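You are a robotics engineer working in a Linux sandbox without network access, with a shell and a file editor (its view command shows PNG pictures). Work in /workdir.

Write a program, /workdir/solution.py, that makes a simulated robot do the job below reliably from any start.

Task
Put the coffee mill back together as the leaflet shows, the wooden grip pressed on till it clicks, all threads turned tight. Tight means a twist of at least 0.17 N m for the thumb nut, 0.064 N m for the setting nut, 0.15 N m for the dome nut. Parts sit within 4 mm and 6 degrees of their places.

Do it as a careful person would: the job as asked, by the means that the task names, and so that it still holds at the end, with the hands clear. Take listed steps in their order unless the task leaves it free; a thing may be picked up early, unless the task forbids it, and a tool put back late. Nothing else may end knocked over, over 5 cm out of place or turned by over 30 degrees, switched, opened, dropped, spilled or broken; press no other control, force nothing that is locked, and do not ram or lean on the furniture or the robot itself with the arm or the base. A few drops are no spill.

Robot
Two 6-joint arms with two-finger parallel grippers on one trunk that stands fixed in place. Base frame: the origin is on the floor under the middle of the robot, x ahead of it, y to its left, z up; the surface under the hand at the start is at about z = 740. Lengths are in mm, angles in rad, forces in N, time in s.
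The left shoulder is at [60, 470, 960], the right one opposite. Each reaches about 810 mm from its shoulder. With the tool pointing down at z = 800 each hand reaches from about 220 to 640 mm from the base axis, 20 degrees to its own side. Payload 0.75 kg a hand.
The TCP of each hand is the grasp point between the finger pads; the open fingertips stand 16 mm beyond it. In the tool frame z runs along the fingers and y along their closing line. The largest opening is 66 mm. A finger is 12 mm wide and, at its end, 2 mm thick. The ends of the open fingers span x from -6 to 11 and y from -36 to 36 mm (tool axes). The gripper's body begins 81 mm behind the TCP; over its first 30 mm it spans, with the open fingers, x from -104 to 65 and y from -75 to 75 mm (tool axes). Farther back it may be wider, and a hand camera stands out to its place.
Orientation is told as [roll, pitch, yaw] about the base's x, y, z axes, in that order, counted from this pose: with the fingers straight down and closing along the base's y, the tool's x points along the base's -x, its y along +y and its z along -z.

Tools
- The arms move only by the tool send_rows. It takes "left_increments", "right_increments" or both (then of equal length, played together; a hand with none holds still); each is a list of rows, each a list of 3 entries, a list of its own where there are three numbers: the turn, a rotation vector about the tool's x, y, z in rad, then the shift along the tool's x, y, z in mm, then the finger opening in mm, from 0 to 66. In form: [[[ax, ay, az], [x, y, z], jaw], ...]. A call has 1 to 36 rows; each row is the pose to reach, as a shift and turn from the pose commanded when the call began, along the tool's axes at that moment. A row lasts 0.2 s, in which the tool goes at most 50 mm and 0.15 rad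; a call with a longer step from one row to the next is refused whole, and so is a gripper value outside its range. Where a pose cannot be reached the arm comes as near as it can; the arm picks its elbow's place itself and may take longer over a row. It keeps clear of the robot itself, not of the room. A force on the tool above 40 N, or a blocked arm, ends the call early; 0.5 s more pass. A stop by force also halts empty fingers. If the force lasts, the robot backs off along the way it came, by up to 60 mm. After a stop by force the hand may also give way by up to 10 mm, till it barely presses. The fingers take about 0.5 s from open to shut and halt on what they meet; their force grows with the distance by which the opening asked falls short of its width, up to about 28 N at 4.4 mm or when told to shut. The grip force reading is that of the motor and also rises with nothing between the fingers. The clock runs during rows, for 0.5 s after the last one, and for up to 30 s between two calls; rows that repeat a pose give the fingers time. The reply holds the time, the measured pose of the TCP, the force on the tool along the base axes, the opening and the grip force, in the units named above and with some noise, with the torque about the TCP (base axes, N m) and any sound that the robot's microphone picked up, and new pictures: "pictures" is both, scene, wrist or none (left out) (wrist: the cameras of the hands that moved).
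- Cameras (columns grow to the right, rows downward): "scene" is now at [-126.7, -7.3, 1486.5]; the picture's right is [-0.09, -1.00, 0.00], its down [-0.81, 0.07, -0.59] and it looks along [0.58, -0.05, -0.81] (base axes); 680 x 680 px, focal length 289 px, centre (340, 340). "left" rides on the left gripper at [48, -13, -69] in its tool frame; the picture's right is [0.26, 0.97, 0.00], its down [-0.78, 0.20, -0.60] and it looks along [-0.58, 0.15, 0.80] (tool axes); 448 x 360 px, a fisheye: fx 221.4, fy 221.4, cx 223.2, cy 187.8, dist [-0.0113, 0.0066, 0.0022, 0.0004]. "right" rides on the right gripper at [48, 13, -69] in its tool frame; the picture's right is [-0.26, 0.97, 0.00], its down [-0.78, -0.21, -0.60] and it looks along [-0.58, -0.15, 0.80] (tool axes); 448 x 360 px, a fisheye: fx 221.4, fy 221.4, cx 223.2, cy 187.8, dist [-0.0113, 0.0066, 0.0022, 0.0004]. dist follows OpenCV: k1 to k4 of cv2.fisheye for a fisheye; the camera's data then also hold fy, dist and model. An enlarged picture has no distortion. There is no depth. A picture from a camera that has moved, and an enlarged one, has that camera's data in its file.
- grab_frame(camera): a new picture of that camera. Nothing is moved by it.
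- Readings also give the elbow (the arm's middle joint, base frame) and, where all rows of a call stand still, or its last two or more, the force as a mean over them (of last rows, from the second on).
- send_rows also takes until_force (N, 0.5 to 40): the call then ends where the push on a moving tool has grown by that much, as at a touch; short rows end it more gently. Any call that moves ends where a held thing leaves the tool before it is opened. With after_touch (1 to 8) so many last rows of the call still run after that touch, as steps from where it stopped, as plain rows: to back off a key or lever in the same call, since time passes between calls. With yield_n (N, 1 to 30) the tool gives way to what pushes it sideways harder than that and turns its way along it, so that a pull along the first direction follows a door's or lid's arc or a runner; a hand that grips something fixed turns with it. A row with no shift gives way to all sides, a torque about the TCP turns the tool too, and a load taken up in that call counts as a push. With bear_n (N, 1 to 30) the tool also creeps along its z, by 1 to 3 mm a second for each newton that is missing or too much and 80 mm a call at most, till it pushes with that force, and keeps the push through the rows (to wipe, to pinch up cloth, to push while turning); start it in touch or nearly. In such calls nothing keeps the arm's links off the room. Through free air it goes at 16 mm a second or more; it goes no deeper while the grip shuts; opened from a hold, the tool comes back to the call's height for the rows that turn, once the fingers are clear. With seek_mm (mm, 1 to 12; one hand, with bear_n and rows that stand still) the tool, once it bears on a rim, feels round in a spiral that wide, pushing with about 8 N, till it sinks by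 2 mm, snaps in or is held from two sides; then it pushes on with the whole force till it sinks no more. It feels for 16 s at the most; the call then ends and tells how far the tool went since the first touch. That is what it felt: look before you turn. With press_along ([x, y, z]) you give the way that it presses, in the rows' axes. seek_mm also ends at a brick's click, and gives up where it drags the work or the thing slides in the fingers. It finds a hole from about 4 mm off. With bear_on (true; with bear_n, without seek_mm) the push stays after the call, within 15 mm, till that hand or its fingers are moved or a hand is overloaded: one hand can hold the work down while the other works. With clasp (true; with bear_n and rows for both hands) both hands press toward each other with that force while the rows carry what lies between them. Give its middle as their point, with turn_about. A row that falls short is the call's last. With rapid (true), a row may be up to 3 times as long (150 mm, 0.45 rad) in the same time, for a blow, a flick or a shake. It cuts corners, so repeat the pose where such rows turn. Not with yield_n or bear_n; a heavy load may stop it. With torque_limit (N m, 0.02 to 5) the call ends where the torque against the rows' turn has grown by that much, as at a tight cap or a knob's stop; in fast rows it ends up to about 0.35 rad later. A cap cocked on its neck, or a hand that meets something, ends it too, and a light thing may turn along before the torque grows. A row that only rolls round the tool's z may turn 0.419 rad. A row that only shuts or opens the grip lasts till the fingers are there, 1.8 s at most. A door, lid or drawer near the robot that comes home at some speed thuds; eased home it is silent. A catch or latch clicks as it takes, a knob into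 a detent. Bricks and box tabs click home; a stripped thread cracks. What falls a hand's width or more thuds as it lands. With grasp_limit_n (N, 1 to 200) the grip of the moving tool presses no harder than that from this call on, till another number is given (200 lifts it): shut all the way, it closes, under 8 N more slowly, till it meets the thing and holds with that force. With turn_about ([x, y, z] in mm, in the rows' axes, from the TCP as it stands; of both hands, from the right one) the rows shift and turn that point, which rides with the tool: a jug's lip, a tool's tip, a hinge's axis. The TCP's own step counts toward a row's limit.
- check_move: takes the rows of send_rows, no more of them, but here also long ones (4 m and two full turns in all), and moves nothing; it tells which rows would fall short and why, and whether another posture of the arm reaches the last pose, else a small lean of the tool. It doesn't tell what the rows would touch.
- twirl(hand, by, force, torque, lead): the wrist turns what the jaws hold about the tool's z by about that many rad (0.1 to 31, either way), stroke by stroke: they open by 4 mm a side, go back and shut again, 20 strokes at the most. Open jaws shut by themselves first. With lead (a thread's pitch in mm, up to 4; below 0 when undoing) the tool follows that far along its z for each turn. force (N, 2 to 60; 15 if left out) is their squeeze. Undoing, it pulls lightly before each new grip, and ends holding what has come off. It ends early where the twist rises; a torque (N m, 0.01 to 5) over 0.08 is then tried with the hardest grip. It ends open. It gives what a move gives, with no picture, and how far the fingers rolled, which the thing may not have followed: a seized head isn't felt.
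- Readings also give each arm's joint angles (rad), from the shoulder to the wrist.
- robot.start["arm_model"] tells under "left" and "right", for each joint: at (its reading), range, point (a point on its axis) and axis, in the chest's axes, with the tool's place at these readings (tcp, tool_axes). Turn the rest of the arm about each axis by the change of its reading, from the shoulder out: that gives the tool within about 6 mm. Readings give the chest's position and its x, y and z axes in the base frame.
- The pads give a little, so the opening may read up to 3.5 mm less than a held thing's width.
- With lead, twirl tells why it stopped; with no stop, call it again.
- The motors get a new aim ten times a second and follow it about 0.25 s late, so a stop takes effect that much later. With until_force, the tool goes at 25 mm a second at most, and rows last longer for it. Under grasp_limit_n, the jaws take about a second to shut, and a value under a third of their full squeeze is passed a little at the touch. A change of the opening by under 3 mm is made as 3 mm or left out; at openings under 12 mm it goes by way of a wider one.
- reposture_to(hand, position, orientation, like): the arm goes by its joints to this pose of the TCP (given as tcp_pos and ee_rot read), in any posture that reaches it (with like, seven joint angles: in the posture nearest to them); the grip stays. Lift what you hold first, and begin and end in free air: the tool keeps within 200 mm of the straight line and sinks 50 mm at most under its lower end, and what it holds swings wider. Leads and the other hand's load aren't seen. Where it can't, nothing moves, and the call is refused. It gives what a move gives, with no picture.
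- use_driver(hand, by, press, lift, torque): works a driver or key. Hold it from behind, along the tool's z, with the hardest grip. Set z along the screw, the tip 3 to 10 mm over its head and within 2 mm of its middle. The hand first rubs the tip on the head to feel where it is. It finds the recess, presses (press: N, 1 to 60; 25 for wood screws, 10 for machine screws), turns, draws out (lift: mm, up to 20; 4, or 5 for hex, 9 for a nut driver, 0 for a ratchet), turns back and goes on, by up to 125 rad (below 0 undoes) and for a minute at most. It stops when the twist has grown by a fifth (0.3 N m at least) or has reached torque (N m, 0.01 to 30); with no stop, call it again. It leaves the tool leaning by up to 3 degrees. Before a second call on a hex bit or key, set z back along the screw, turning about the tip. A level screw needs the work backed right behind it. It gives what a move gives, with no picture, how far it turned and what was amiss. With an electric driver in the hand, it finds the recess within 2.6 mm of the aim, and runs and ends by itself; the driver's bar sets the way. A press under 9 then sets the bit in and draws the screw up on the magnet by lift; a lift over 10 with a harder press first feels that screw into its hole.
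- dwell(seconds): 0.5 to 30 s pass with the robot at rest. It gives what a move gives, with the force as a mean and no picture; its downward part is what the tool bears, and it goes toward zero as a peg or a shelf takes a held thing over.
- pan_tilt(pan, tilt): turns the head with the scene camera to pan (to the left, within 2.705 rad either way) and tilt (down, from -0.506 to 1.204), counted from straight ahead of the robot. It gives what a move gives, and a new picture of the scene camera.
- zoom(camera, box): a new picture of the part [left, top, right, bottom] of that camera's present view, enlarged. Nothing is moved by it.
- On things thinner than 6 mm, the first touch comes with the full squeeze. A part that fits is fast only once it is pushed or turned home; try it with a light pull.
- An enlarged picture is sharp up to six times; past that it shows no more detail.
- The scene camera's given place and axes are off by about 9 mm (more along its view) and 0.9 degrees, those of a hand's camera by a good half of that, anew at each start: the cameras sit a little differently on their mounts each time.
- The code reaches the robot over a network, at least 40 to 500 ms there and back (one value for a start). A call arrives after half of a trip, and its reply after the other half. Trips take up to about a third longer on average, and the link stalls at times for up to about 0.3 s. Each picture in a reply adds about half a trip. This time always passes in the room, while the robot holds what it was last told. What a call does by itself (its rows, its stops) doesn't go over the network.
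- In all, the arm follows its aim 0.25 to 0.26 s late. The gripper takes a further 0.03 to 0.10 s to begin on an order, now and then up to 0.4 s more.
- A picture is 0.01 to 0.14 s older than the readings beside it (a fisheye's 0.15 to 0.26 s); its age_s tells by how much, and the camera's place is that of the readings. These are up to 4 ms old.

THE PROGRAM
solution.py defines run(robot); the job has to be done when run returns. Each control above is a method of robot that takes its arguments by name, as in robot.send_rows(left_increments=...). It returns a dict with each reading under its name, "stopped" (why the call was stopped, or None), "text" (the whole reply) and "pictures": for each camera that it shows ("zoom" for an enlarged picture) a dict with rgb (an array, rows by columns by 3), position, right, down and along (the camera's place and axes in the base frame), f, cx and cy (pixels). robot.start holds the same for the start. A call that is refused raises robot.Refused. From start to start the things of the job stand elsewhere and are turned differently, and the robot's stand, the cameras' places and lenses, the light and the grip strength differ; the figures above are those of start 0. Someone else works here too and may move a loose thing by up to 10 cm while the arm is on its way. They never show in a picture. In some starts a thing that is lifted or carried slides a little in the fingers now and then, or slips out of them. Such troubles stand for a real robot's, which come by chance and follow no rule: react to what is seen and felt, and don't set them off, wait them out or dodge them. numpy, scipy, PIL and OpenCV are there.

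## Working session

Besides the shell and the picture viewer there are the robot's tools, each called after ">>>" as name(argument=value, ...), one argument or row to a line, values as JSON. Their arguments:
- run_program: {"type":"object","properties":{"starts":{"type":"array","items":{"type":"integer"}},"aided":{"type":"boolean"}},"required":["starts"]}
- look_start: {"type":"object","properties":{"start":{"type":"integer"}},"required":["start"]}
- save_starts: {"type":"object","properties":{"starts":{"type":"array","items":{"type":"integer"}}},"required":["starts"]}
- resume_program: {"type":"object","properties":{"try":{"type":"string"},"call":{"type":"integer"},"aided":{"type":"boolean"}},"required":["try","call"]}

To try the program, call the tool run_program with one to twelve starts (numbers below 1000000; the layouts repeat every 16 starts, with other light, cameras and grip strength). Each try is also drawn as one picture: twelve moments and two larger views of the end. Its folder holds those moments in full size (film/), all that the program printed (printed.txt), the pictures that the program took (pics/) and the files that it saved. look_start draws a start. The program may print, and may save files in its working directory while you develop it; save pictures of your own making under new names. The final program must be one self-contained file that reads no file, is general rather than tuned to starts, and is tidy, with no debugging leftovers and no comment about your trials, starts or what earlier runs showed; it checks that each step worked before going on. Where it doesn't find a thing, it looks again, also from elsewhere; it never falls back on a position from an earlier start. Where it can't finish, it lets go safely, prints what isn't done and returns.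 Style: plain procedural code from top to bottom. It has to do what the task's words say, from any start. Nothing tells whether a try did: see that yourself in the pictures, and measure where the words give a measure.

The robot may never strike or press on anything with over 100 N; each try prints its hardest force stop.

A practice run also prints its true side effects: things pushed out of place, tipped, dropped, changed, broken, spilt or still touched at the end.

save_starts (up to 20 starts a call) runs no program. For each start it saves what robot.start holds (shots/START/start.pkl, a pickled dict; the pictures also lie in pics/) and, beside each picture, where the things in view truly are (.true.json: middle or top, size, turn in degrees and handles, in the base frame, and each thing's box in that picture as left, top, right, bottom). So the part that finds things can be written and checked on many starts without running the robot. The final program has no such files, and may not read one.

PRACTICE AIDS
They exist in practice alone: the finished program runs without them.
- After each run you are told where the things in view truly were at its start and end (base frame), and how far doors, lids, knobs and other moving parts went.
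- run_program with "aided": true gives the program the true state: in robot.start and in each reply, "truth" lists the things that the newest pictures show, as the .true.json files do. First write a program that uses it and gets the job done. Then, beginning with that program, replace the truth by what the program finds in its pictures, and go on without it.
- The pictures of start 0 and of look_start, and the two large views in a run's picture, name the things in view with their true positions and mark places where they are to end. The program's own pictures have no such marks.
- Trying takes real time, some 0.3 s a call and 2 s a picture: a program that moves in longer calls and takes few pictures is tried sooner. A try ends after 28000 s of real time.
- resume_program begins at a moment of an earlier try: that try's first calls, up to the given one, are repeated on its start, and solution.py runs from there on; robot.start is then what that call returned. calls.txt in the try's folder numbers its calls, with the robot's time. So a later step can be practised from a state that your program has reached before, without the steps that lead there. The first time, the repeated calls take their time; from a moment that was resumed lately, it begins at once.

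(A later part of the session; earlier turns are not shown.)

View /workdir/runs/068_start205/film.png

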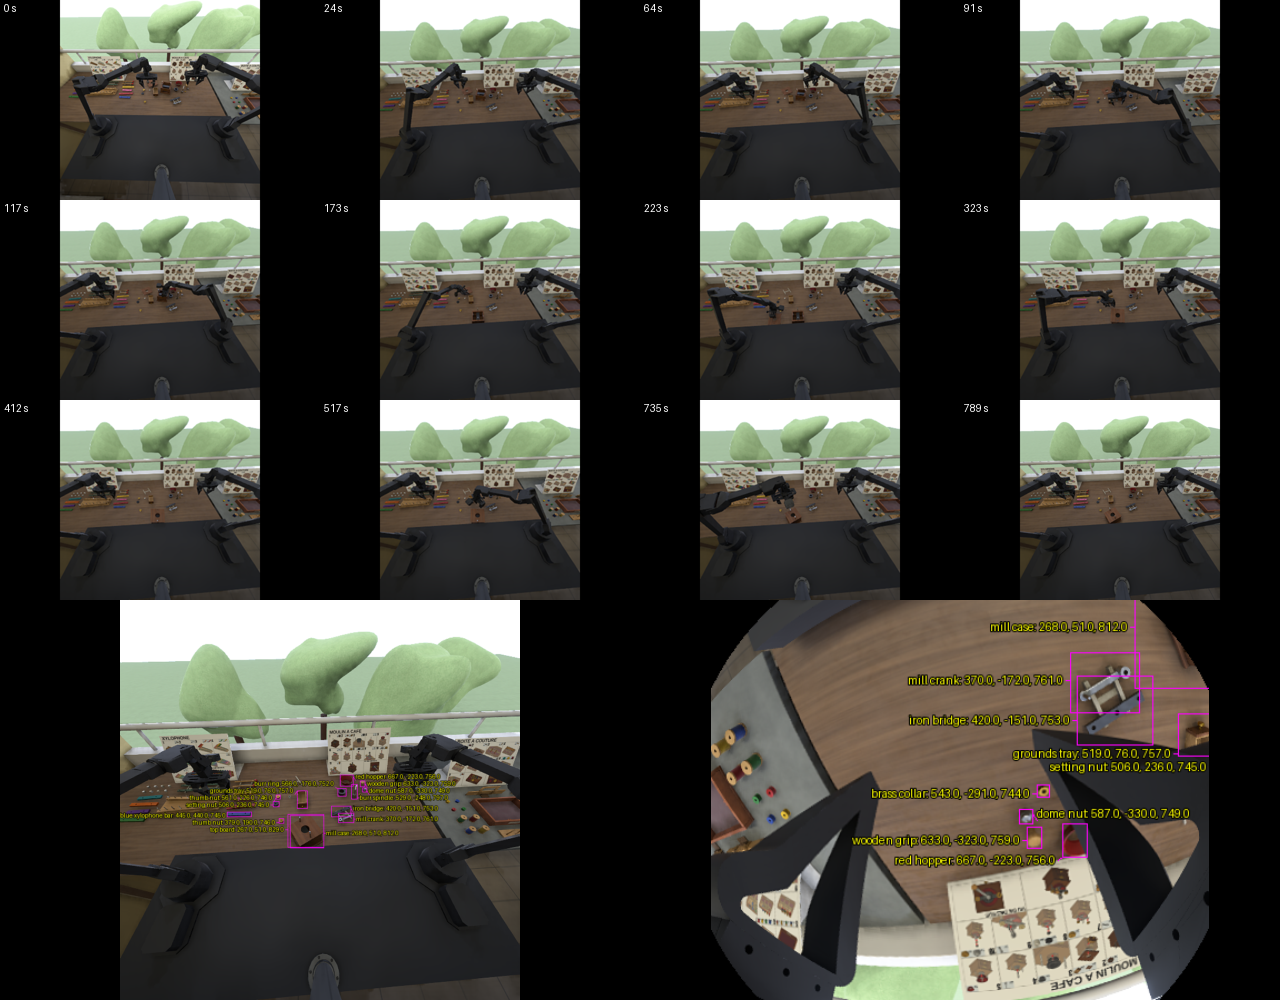

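```bash
cd /workdir && wc -l src/*.py && cat runs/068_start205/printed.txt
```

```text
   209 src/1_shapes.py
   208 src/2_vision.py
   211 src/3_find.py
   279 src/4_arm.py
   244 src/5_plan.py
   308 src/6_look.py
   164 src/7_handle.py
   516 src/8_job.py
   166 src/9_dev.py
  2305 total
Setback: stopped in row 1 (left hand): the held thing left the tool; the commanded pose is now the measured one.
Setback: the board is nowhere to be seen.
Setback: the mill is not where it was.
Setback: the mill is not where it was.
Setback: stopped in row 30 (left hand): the force on the tool passed its limit at 50 N (the readings are from after the stop); the commanded pose is now the measured one.
Setback: stopped in row 16 (left hand): the force on the tool passed its limit at 55 N (the readings are from after the stop); the commanded pose is now the measured one.
Setback: stopped in row 17 (left hand): the force on the tool passed its limit at 54 N (the readings are from after the stop); the commanded pose is now the measured one.
Setback: stopped in row 17 (left hand): the force on the tool passed its limit at 53 N (the readings are from after the stop); the commanded pose is now the measured one.
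Setback: stopped in row 17 (left hand): the force on the tool passed its limit at 55 N (the readings are from after the stop); the commanded pose is now the measured one.
Not done: top board, tray, shutting the tray, burr ring, spindle, hopper, bridge, first thumb nut, running it down, second thumb nut, running it down, tightening the thumb nuts, spacer, setting nut, running it down, tightening the setting nut, crank, collar, dome nut, running it down, tightening the dome nut, wooden grip, pressing the grip on, clearing the hands.
```

```bash
cd /workdir && cat src/8_job.py
```

```text
# ---------------------------------------------------------------- the leaflet's steps

BESIDE = [(0, 0), (.9, 0), (-.9, 0), (0, .9), (0, -.9), (1.1, 1.1), (-1.1, -1.1), (1.1, -1.1), (-1.1, 1.1)]
TRAY_IN_HAND = flat(-50, 0, 12)  # as far as the tray goes into the case with the fingers on it
TRAY_TILTS = (35, 43)
CASE_WEIGHT = 6.4  # N
SHOULDER_TORQUE = 13.8  # N m with which it still lifts with ease
CRANK_YAW = 28  # at which the crank points at the right arm
FREE_TURNS = {'thumb': 5.9, 'setting': 5.8, 'dome': 4.5}  # of each nut, till it is just short of its seat
TURNS = {'thumb': 0, 'thumb 2': 0, 'setting': 0, 'dome': 0}  # how far each nut has been turned


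def tilts_for(name):
    return {'dome': (0, 0), 'tray': TRAY_TILTS}.get(name, ANY_TILT)


def clears_base(spot):
    """Whether the robot, which goes by its readings, lets the right gripper pass its base plate with the tray."""
    return apply(forward('right', angles_for('right', spot @ aim([-75, 0, 45], 0, 43))), [0, 0, -92])[0] > 267


def lift_case(hand):
    """At full stretch the shoulder is too weak to lift the case, so the hand first draws it in where there is room."""
    others = cKDTree(obstacles('case'))

    def merit(step):
        load = (weight_on(hand, angles_for(hand, frame(step) @ tool(hand)))[1]
                + CASE_WEIGHT * norm((THINGS['case'][:3, 3] + step - SHOULDERS[hand])[:2]) / 1000)
        room = others.query(dots_of('case')[::5] + step)[0].min()
        return min(15, room) - norm(step) / 20 - 60 * max(0, load - SHOULDER_TORQUE)

    move(hand, frame(max(grid(range(-120, 1, 8), span(48, 8), [0]), key=merit) + [0, 0, 20]) @ tool(hand))
    for _ in range(2):
        learn_lag(hand)
        move(hand, raised(tool(hand), 25))
    learn_lag(hand)


def bring_case():
    """Clears a place near the robot and stands the case there, with its front toward the right arm."""
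    fixed = cKDTree(np.vstack([dots_of(name)[:, :2] for name in ('rest 2', 'bridge', 'crank')]))
    yaw = next((yaw for yaw in range(90, 100, 2) if clears_base(flat(262, 0, TABLE, yaw))), 100)
    spots = [flat(262, y, TABLE, yaw) for y in range(0, 50, 8)]
    WORK['spot'] = max(spots, key=lambda spot: min(40, fixed.query(dots_of('case', spot)[:, :2])[0].min()))
    WORK['reserved'] = [dots_of(name, WORK['spot'] @ SEATS[name]) for name in ('case', 'board')]
    for name in sorted(SEATS, key=lambda name: name == 'tray'):
        goal = WORK['spot'] @ (TRAY_IN_HAND if name == 'tray' else SEATS[name])
        for _ in range(4):
            if name not in ('case', 'bridge', 'crank') and in_the_way(name, THINGS[name]):
                put_aside(name, goal, tilts_for(name))
    WORK['reserved'] = []
    hand, end = grasp('case', WORK['spot'])
    lift_case(hand)
    set_down(hand, end)


def entry_of(name, yaw):
    """The pose in which a part meets what it goes onto."""
    host, _, height, _ = ENTRIES[kind_of(name)]
    seat = raised(seat_of(name, yaw), height)
    if host == 'crank':
        seat[:3, 3] = apply(THINGS[host], [0, -80.2, 21])
    elif host != 'case':
        seat[:2, 3] = apply(THINGS[host], [0, 0, DOTS[host][:, 2].max()])[:2]
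    return aligned(seat)


def slip_down(hand, pose, depth, point, offsets=BESIDE):
    """Lets a threaded part sink along its rod; where it catches on a shoulder, lifts it a little and tries beside."""
    for x, y in offsets:
        beside = frame([x, y, 0]) @ pose
        if x or y:
            caught = tool(hand)[2, 3] - pose[2, 3]
            press(hand, 0)
            move(hand, raised(beside, caught + 9), 5)
            move(hand, raised(beside, caught + 5), 5, settle=False)
        if glide(hand, beside, depth, point, 2) or tool(hand)[2, 3] < pose[2, 3] - depth + 1.5:
            return True
    return False


def take_aim(hand, name, yaw):
    """Brings the held part over the mill, looks at both, and gives the tool's pose in which they meet."""
    arm, (host, hover, height, _) = ARMS[hand], ENTRIES[kind_of(name)]
    entry = entry_of(name, yaw)
    pose, marks = raised(entry, hover - height) @ arm['grip'], [entry[:3, 3]]
    rods = [host] if 'bridge' in BUILT else []
    if name == 'bridge':
        marks, rods = [*marks, *marks, *apply(THINGS['case'], [(0, -50, 143), (0, 50, 143)])], ['case', 'spindle']
    travel(hand, pose if name == 'board' else vantage(hand, pose, np.array(marks)), 30)
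    learn_lag(hand)
    if locate_load(hand) > (5 if name == 'dome' else 9):
        raise Mishap(f'the {name} has tipped in the fingers')
    if name != 'board':
        pieces = locate_mill(hand_view(hand, entry[:3, 3] - [0, 0, 15], 50), rods)
        if host == 'crank' and pieces[host]['score'] < .4:
            raise Mishap('the crank is not where it was')
    return entry_of(name, yaw) @ arm['grip']


def lower_on(hand, name, yaw):
    """Lowers the held part onto the mill as far as it goes freely."""
    host, hover, height, last = ENTRIES[kind_of(name)]
    offsets = BESIDE[:1] if name == 'grip' else BESIDE  # feeling about would tip the grip and lean the spindle
    for x, y in BESIDE[:1] + offsets:
        pose = frame([x, y, 0]) @ take_aim(hand, name, yaw)
        point = inv(ARMS[hand]['grip'])[:3, 3]
        if name == 'crank':  # taken from its rest, it may have the fingertips standing out below it
            last = max(last, 1.5 - apply(ARMS[hand]['grip'], grid((-6, 11), [0], [16]))[:, 2].min())
        move_exactly(hand, raised(pose, hover - height - 4))
        move(hand, raised(pose, 11), 6, settle=False)
        if glide(hand, pose, min(4, height - last), point, force=3):
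            if name == 'bridge':  # on the spindle now, it has yet to meet the studs
                slip_down(hand, pose, 25, point)
                pose[:2, 3] += seat_of(name)[:2, 3] - apply(pose, point)[:2]
            if slip_down(hand, pose, height - last, point, offsets):
                return
        press(hand, 0)
        move(hand, raised(pose, hover - height))
    raise Mishap(f'the {name} does not go onto the {host}')


def put_on(name):
    """Fetches a part and lowers it onto the mill. Gives the hand, which still holds it."""
    hand, end = grasp(name, raised(seat_of(name), ENTRIES[kind_of(name)][3]), tilts_for(name))
    move(hand, raised(tool(hand), 40), 10)
    if name == 'dome':  # with the wrist wound back for a first stroke
        end = end @ flat(yaw=np.degrees(angles_for(hand, end @ ARMS[hand]['grip'])[5] + 2.3))
    lower_on(hand, name, yaw_of(end))
    return hand


def sits_in_place(hand, name):
    """Looks whether a part sits on the mill, and if so counts it as built. A nut rests on the top of its thread."""
    lowest, highest = (4, 8) if kind_of(name) in FLATS else (0, 7 * (name == 'grip'))
    shifts = grid(span(2.5, .5), span(2.5, .5), np.arange(lowest, highest + .1, .5))
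    THINGS[name] = seat_of(name, yaw_of(THINGS[name]))
    BUILT.append(name)
    try:
        seen = locate_mill(hand_view(hand, middle_of(name), 65), [name], shifts)[name]
        if seen['score'] > .5 and lowest - 2 < (inv(seat_of(name)) @ seen['pose'])[2, 3] < highest + 2:
            WORK['strays'].remove(name)
            return True
    except Mishap as mishap:
        print(f'Setback: {mishap}.')
    BUILT.remove(name)
    return False


def add(name):
    """Puts a part on the mill, lets it go and looks, from several sides if need be, whether it sits there."""
    if name in BUILT:
        return
    hand = put_on(name)
    if name == 'dome':  # it stands on the very tip of the spindle till its thread has caught
        press(hand, 4)
        roll(hand, HIGHEST[5] - joints(hand)[5], .25)
    let_go(hand, 60 if kind_of(name) in FLATS else max(50, ENTRIES[name][2] + 20))
    WORK['strays'].add(name)
    place = tool(hand)
    for aside in ([0, 0, 0], [-20, 0, -20], [0, 30, -20], [0, -30, -20]):
        if any(aside):
            ARMS[hand]['jaw'] = 66
            travel(hand, place @ frame(aside))
        if sits_in_place(hand, name):
            return
    raise Mishap(f'the {name} does not sit in its place')


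def add_board():
    """The held board hides the studs, so the hand looks at them beforehand, from where it will be."""
    if 'board' in BUILT:
        return
    hand, grip, _, end = way_for('board', seat_of('board'), ANY_TILT)
    park(other(hand))
    ARMS[hand]['jaw'] = 66
    travel(hand, raised(end, ENTRIES['board'][1]) @ grip @ frame([0, 0, -20]))
    locate_mill(hand_view(hand))
    locate_mill(hand_view(hand, THINGS['case'][:3, 3] + [0, 0, 115], 70))
    add('board')


def start_tray(hand):
    """Brings the tray's far end into its slot. A tray that misses the slot shows by pushing the case along."""
    for y, z in 2 * np.array(BESIDE[:1] + BESIDE[:5]):
        travel(hand, THINGS['case'] @ flat(-145, 0, 30) @ ARMS[hand]['grip'], 30)
        learn_lag(hand)
        locate_load(hand)
        locate_mill(hand_view(hand))
        slot = aligned(THINGS['case']) @ flat(0, y, TRAY_IN_HAND[2, 3] + z)
        for x in (-135, -124, -106):
            move_exactly(hand, slot @ flat(x) @ ARMS[hand]['grip'], 5)
        if succeeds(locate_mill, hand_view(hand)) and (inv(slot) @ THINGS['case'])[0, 3] < 6:
            return slot
        move(hand, slot @ flat(-145) @ ARMS[hand]['grip'])
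    raise Mishap('the tray does not go into its slot')


def add_tray():
    hand, _ = grasp('tray', THINGS['case'] @ TRAY_IN_HAND, TRAY_TILTS)
    move(hand, raised(tool(hand), 40), 10)
    slot = start_tray(hand)
    for x in (-80, TRAY_IN_HAND[0, 3]):
        move_exactly(hand, slot @ flat(x) @ ARMS[hand]['grip'], 5)
    let_go(hand, 0)
    BUILT.append('tray')
    THINGS['tray'] = seat_of('tray') @ flat(-37.5)
    move(hand, frame(-45 * THINGS['case'][:3, 0]) @ tool(hand))


def shut_tray():
    """Pushes the tray home by its knob, swaying it so that its front plate finds the slot."""
    hand, knob = 'right', aim([-58.5, 0, 18.5], 0, 43) @ frame([-3, 0, -9])
    for _ in range(5):
        travel(hand, THINGS['case'] @ aim([-112, 0, 85], 0, 15))
        short = -(inv(seat_of('tray')) @ THINGS['tray'])[0, 3]
        shifts = grid(np.arange(short - 58, short + 4, .7), span(5, 1), [0]) @ THINGS['case'][:3, :3].T
        seen = locate_mill(hand_view(hand, apply(THINGS['case'], [-70, 0, 35]), 65), ['tray'], shifts)['tray']
        start, short = THINGS['tray'] @ knob, -(inv(seat_of('tray')) @ THINGS['tray'])[0, 3]
        if seen['score'] < .5:
            continue
        if short < 1.8:
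            return
        ARMS[hand]['jaw'] = 32
        move(hand, frame(THINGS['case'][:3, :3] @ [-25, 0, 15]) @ start, 12)
        move_exactly(hand, start, 6)
        set_jaw(hand, 0)
        home = seat_of('tray') @ knob
        ways = [[-min(short, 9), 0, 0]] + [[x, 2.5 * (-1) ** i, 0] for i, x in enumerate(np.linspace(-6, 2, 7))]
        for way in ways + [[3, 0, 0]]:
            move(hand, frame(THINGS['case'][:3, :3] @ way) @ home, 4, settle=False)
        press(hand, 0)
        set_jaw(hand, 60)
        THINGS['tray'] = seat_of('tray')
        move(hand, frame(THINGS['case'][:3, :3] @ [-35, 0, 15]) @ home)
    raise Mishap('the tray does not shut')


def nut_grip(hand, name, aside=0):
    """The tool's pose upright over a nut, with the wrist wound well back and its axis aside of the nut's."""
    place = apply(THINGS[name], [0, 0, 7]) + [0, 0, 13 if kind_of(name) == 'thumb' else 11.5]
    poses = [aim(place, yaw) @ frame([-aside, 0, 0]) for yaw in all_round(8, yaw_of(THINGS[name]) + 22.5)]
    return min(poses, key=lambda pose: abs(angles_for(hand, pose)[5] + 2.25))


def locate_nut(hand, name):
    """Gives a nut's height above its seat. Closing on it, the pads may have turned it to another of its flats."""
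    call('dwell', seconds=.5)  # a picture is up to a quarter of a second old
    shifts = grid(span(2.5, .5), span(2.5, .5), span(4, .5))
    if locate_mill(hand_view(hand, THINGS[name][:3, 3], 45), [name], shifts, (0, 45, 90, 135))[name]['score'] < .45:
        raise Mishap(f'the {name} nut is not where it was')
    return (inv(THINGS['bridge']) @ THINGS[name] + SEATS['bridge'] - SEATS[name])[2, 3]


def reach_nut(hand, name):
    """Sets the open fingers round a nut on the mill."""
    park(other(hand))
    ARMS[hand]['jaw'] = GRIPS[kind_of(name)][0][1] + 9
    travel(hand, raised(nut_grip(hand, name), 40))
    locate_nut(hand, name)
    move_exactly(hand, raised(nut_grip(hand, name), 22))
    glide(hand, nut_grip(hand, name), -1, [0, 0, 10], 2)


def centre_camera(hand, name):
    """Looks at a nut from two opposite sides, to find just where the wrist's axis lies in the picture."""
    places = []
    for angle in (np.pi, -np.pi):
        roll(hand, angle)
        locate_nut(hand, name)
        places.append(apply(THINGS[name], [0, 0, 8]))
    ARMS[hand]['mount'] = frame((places[0] - places[1]) @ tool(hand)[:3, :3] * [.5, .5, 0]) @ ARMS[hand]['mount']


def grip_nut(hand, name, aside=0):
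    """Grips the nut anew for the next stroke, with the fingertips clear of what is under it. Gives its height."""
    width = GRIPS[kind_of(name)][0][1]
    press(hand, 0)
    set_jaw(hand, width + 9)
    if tool(hand)[2, 3] < nut_grip(hand, name)[2, 3] - 3.5:
        move(hand, raised(tool(hand), 5))
    roll(hand, angles_for(hand, nut_grip(hand, name))[5] - joints(hand)[5])
    height = locate_nut(hand, name)
    pose = nut_grip(hand, name, aside)
    for count in range(4):
        if (np.abs(change_to(pose, tool(hand))[:5]) > [4, 4, 2, .035, .035]).any():
            move_exactly(hand, raised(pose, 7))
            glide(hand, pose, -.7 - count / 2, [0, 0, 10])
        roll(hand, angles_for(hand, pose)[5] - joints(hand)[5])
        trim(hand, pose)
        if tool(hand)[2, 3] > pose[2, 3] - 2.8:
            break
    if abs(set_jaw(hand, 0) - width + 1) > 3:
        raise Mishap(f'the fingers did not close on the {name} nut as they should')
    return height


def turn_nut(hand, name, angle, rate=.4, **options):
    before = joints(hand)[5]
    try:
        return roll(hand, min(angle, HIGHEST[5] - before), rate, **options)
    finally:
        THINGS[name] = THINGS[name] @ flat(yaw=np.degrees(before - joints(hand)[5]))
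        TURNS[name] += (joints(hand)[5] - before) / (2 * np.pi)


def leave_nut(hand, name):
    press(hand, 0)
    set_jaw(hand, GRIPS[kind_of(name)][0][1] + 9)
    move(hand, raised(tool(hand), 45), 10)


def run_down(name, force):
    """Turns a nut down its thread till it nears its seat. The push keeps what it goes onto from turning along."""
    hand, due = 'left', FREE_TURNS[kind_of(name)]
    reach_nut(hand, name)
    centre_camera(hand, name)
    for _ in range(16):
        low, before = grip_nut(hand, name) < 3.2, TURNS[name]
        press(hand, force)
        stopped = turn_nut(hand, name, max(2 * np.pi * (due - before), .1) if low else np.inf, torque_limit=.06)
        if low and (TURNS[name] > due - .05 or stopped and TURNS[name] < before + .2):
            return leave_nut(hand, name)
    raise Mishap(f'the {name} nut does not run down its thread')


def grip_narrowest(hand, name):
    """Takes a nut by its narrowest flats and in the middle of the pads, for only so do they pass on much torque."""
    for _ in range(3):
        grip_nut(hand, name, 2)
        if reading(hand, 'width') < 23.1:
            break
        THINGS[name] = THINGS[name] @ flat(yaw=360 / FLATS[kind_of(name)])
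    return reading(hand, 'width')


def twist(hand):
    """The torque that the wrist still bears at rest, when most of its own friction has eased."""
    return np.mean([call('dwell', seconds=seconds)[f'{hand}_moment'][2] for seconds in (1, .5, .5)])


def tighten(name, torque, force):
    """Turns a nut on bit by bit till it bears the torque, or nearly that where the fingers slip. Gives the turns."""
    hand, before, least = 'left', TURNS[name], torque - .04
    reach_nut(hand, name)
    for _ in range(14):
        width = grip_narrowest(hand, name)
        press(hand, force)
        stroke = most = 0
        while stroke < .8:
            angle = .2 if stroke and most < .14 else .07
            stroke += angle
            turn_nut(hand, name, angle, .05)
            now = reading(hand, 'moment')[2]
            most = max(most, now)
            if now > torque and twist(hand) > torque:
                leave_nut(hand, name)
                return TURNS[name] - before
            if abs(reading(hand, 'width') - width) > .5 or now < most - .18:
                torque = max(least, torque - .01)
                break
    raise Mishap(f'the {name} nut does not come tight')


def tighten_thumb_nuts():
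    """Each nut rocks the bridge under the other, so they are taken in turn till one needs no more turning."""
    for count, name in enumerate(['thumb 2', 'thumb'] * 4):
        if tighten(name, .25, 10) < .07 and count:
            return
    raise Mishap('the thumb nuts do not stay tight')


def tighten_setting_nut():
    """Turns it till the wrist is stopped twice over, pushing harder with each new grip lest the spindle turn along."""
    hand, name = 'left', 'setting'
    reach_nut(hand, name)
    for force in range(15, 23):
        grip_nut(hand, name)
        for angle, rate, limit in ((5.2, .2, .05), (1.4, .04, .066), (1.4, .04, .066)):
            press(hand, force)
            if not turn_nut(hand, name, angle, rate, torque_limit=limit):
                break
        else:
            return leave_nut(hand, name)
    raise Mishap('the setting nut does not come tight')


def reach_crank(grip):
    """Brings the right hand level to the crank's end, to a pose given in the crank's frame."""
    park('left')
    ARMS['right']['jaw'] = 66
    travel('right', aligned(THINGS['crank']) @ flat(0, -55) @ grip)
    crank = aligned(locate_crank('right'))
    move_exactly('right', crank @ flat(0, -38) @ grip)
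    ARMS['right']['barring'] = True
    move_exactly('right', crank @ grip)
    trim('right', crank @ grip)


def leave_crank():
    ARMS['right']['barring'] = False
    set_jaw('right', 66)
    move('right', tool('right') @ frame([0, 0, -55]))


def bring_crank_round():
    """Turns the spindle on by the dome nut till the crank points at the right arm."""
    for _ in range(10):
        survey()
        angle = np.radians((yaw_of(THINGS['crank']) - CRANK_YAW + 14) % 360 - 14)
        if angle < .25:
            return
        reach_nut('left', 'dome')
        for share in [1] if angle < 4.4 else [.5, .5]:
            grip_nut('left', 'dome')
            press('left', 4)
            turn_nut('left', 'dome', share * (angle - .05))
        leave_nut('left', 'dome')
    raise Mishap('the crank does not turn with the dome nut')


def tighten_dome():
    """The right hand's fingers stand on both sides of the crank meanwhile, so that the spindle can't turn."""
    PLAY['crank'] = PLAY['clamped crank']
    bring_crank_round()
    reach_crank(aim([0, -70, 7], 90, 80))
    set_jaw('right', 20)
    tighten('dome', .28, 6)
    leave_crank()


def add_grip():
    if 'grip' not in BUILT:
        bring_crank_round()
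        add('grip')


def click_grip_home():
    """Squeezes grip and crank together, since a push from above would lever the spindle over."""
    reach_crank(aim([0, -80.2, 22], 90, 90) @ flat(yaw=90) @ frame([-2.5, 0, -6]))
    home = 42 < set_jaw('right', 0) < 44.5 or 'snap' in ROBOT['now']['text']
    leave_crank()
    if not home:
        raise Mishap('the grip did not click')


def get_ready():
    for hand in ARMS:
        anchor(hand)
    calibrate(find_all())


STEPS = [('finding the parts', get_ready), ('case', bring_case), ('top board', add_board), ('tray', add_tray),
         ('shutting the tray', shut_tray), ('burr ring', add, 'ring'), ('spindle', add, 'spindle'),
         ('hopper', add, 'hopper'), ('bridge', add, 'bridge'), ('first thumb nut', add, 'thumb'),
         ('running it down', run_down, 'thumb', 8), ('second thumb nut', add, 'thumb 2'),
         ('running it down', run_down, 'thumb 2', 8), ('tightening the thumb nuts', tighten_thumb_nuts),
         ('spacer', add, 'spacer'), ('setting nut', add, 'setting'), ('running it down', run_down, 'setting', 10),
         ('tightening the setting nut', tighten_setting_nut), ('crank', add, 'crank'),
         ('collar', add, 'collar'), ('dome nut', add, 'dome'), ('running it down', run_down, 'dome', 7),
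         ('tightening the dome nut', tighten_dome), ('wooden grip', add_grip),
         ('pressing the grip on', click_grip_home), ('clearing the hands', park, *ARMS)]


def fell_into_place(name):
    """Whether a part that was lost over the mill just as it was due has come to sit where it belongs."""
    if name != next(key for key in SEATS if key not in BUILT) or kind_of(name) not in ENTRIES:
        return False
    seat = seat_of(name)[:3, 3]
    near = norm((THINGS[name][:3, 3] - seat)[:2]) < 40
    return near and any(sits_in_place(hand, name) for hand in hover_over(seat, 80))


def recover():
    """After a mishap, empties and parks both hands and finds the mill and the parts that went astray."""
    for hand, arm in ARMS.items():
        if lost_load(hand):
            last = tool(hand) @ inv(arm['grip'])
            THINGS[arm['held']] = flat(*last[:2, 3], TABLE, yaw_of(last))
            WORK['strays'].add(arm['held'])
            arm['held'] = None
        if arm['barring']:
            leave_crank()
        press(hand, 0)
        if arm['held']:
            set_down(hand, arm['origin'])
        set_jaw(hand, max(arm['jaw'], reading(hand, 'width') + 9, 30))
    park(*ARMS)
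    for hand in ARMS:
        anchor(hand)
    if 'board' in BUILT and not succeeds(survey):
        survey(120)
    for name in sorted(WORK['strays']):
        if not fell_into_place(name):
            find_again(name)
            WORK['strays'].remove(name)


def attempt(step, arguments):
    """Tries a step a few times, and tells whether it was done. Either way the hands end empty."""
    for _ in range(6):
        if succeeds(step, *arguments):
            return True
        if not any(succeeds(recover) for _ in range(3)):
            break
    return False


def run(robot):
    ROBOT.update(link=robot, now=robot.start)
    for number, (_, step, *arguments) in enumerate(STEPS):
        if not attempt(step, arguments):
            print('Not done: ' + ', '.join(title for title, *_ in STEPS[number:]) + '.')
            return
    print('The mill is together.')
```

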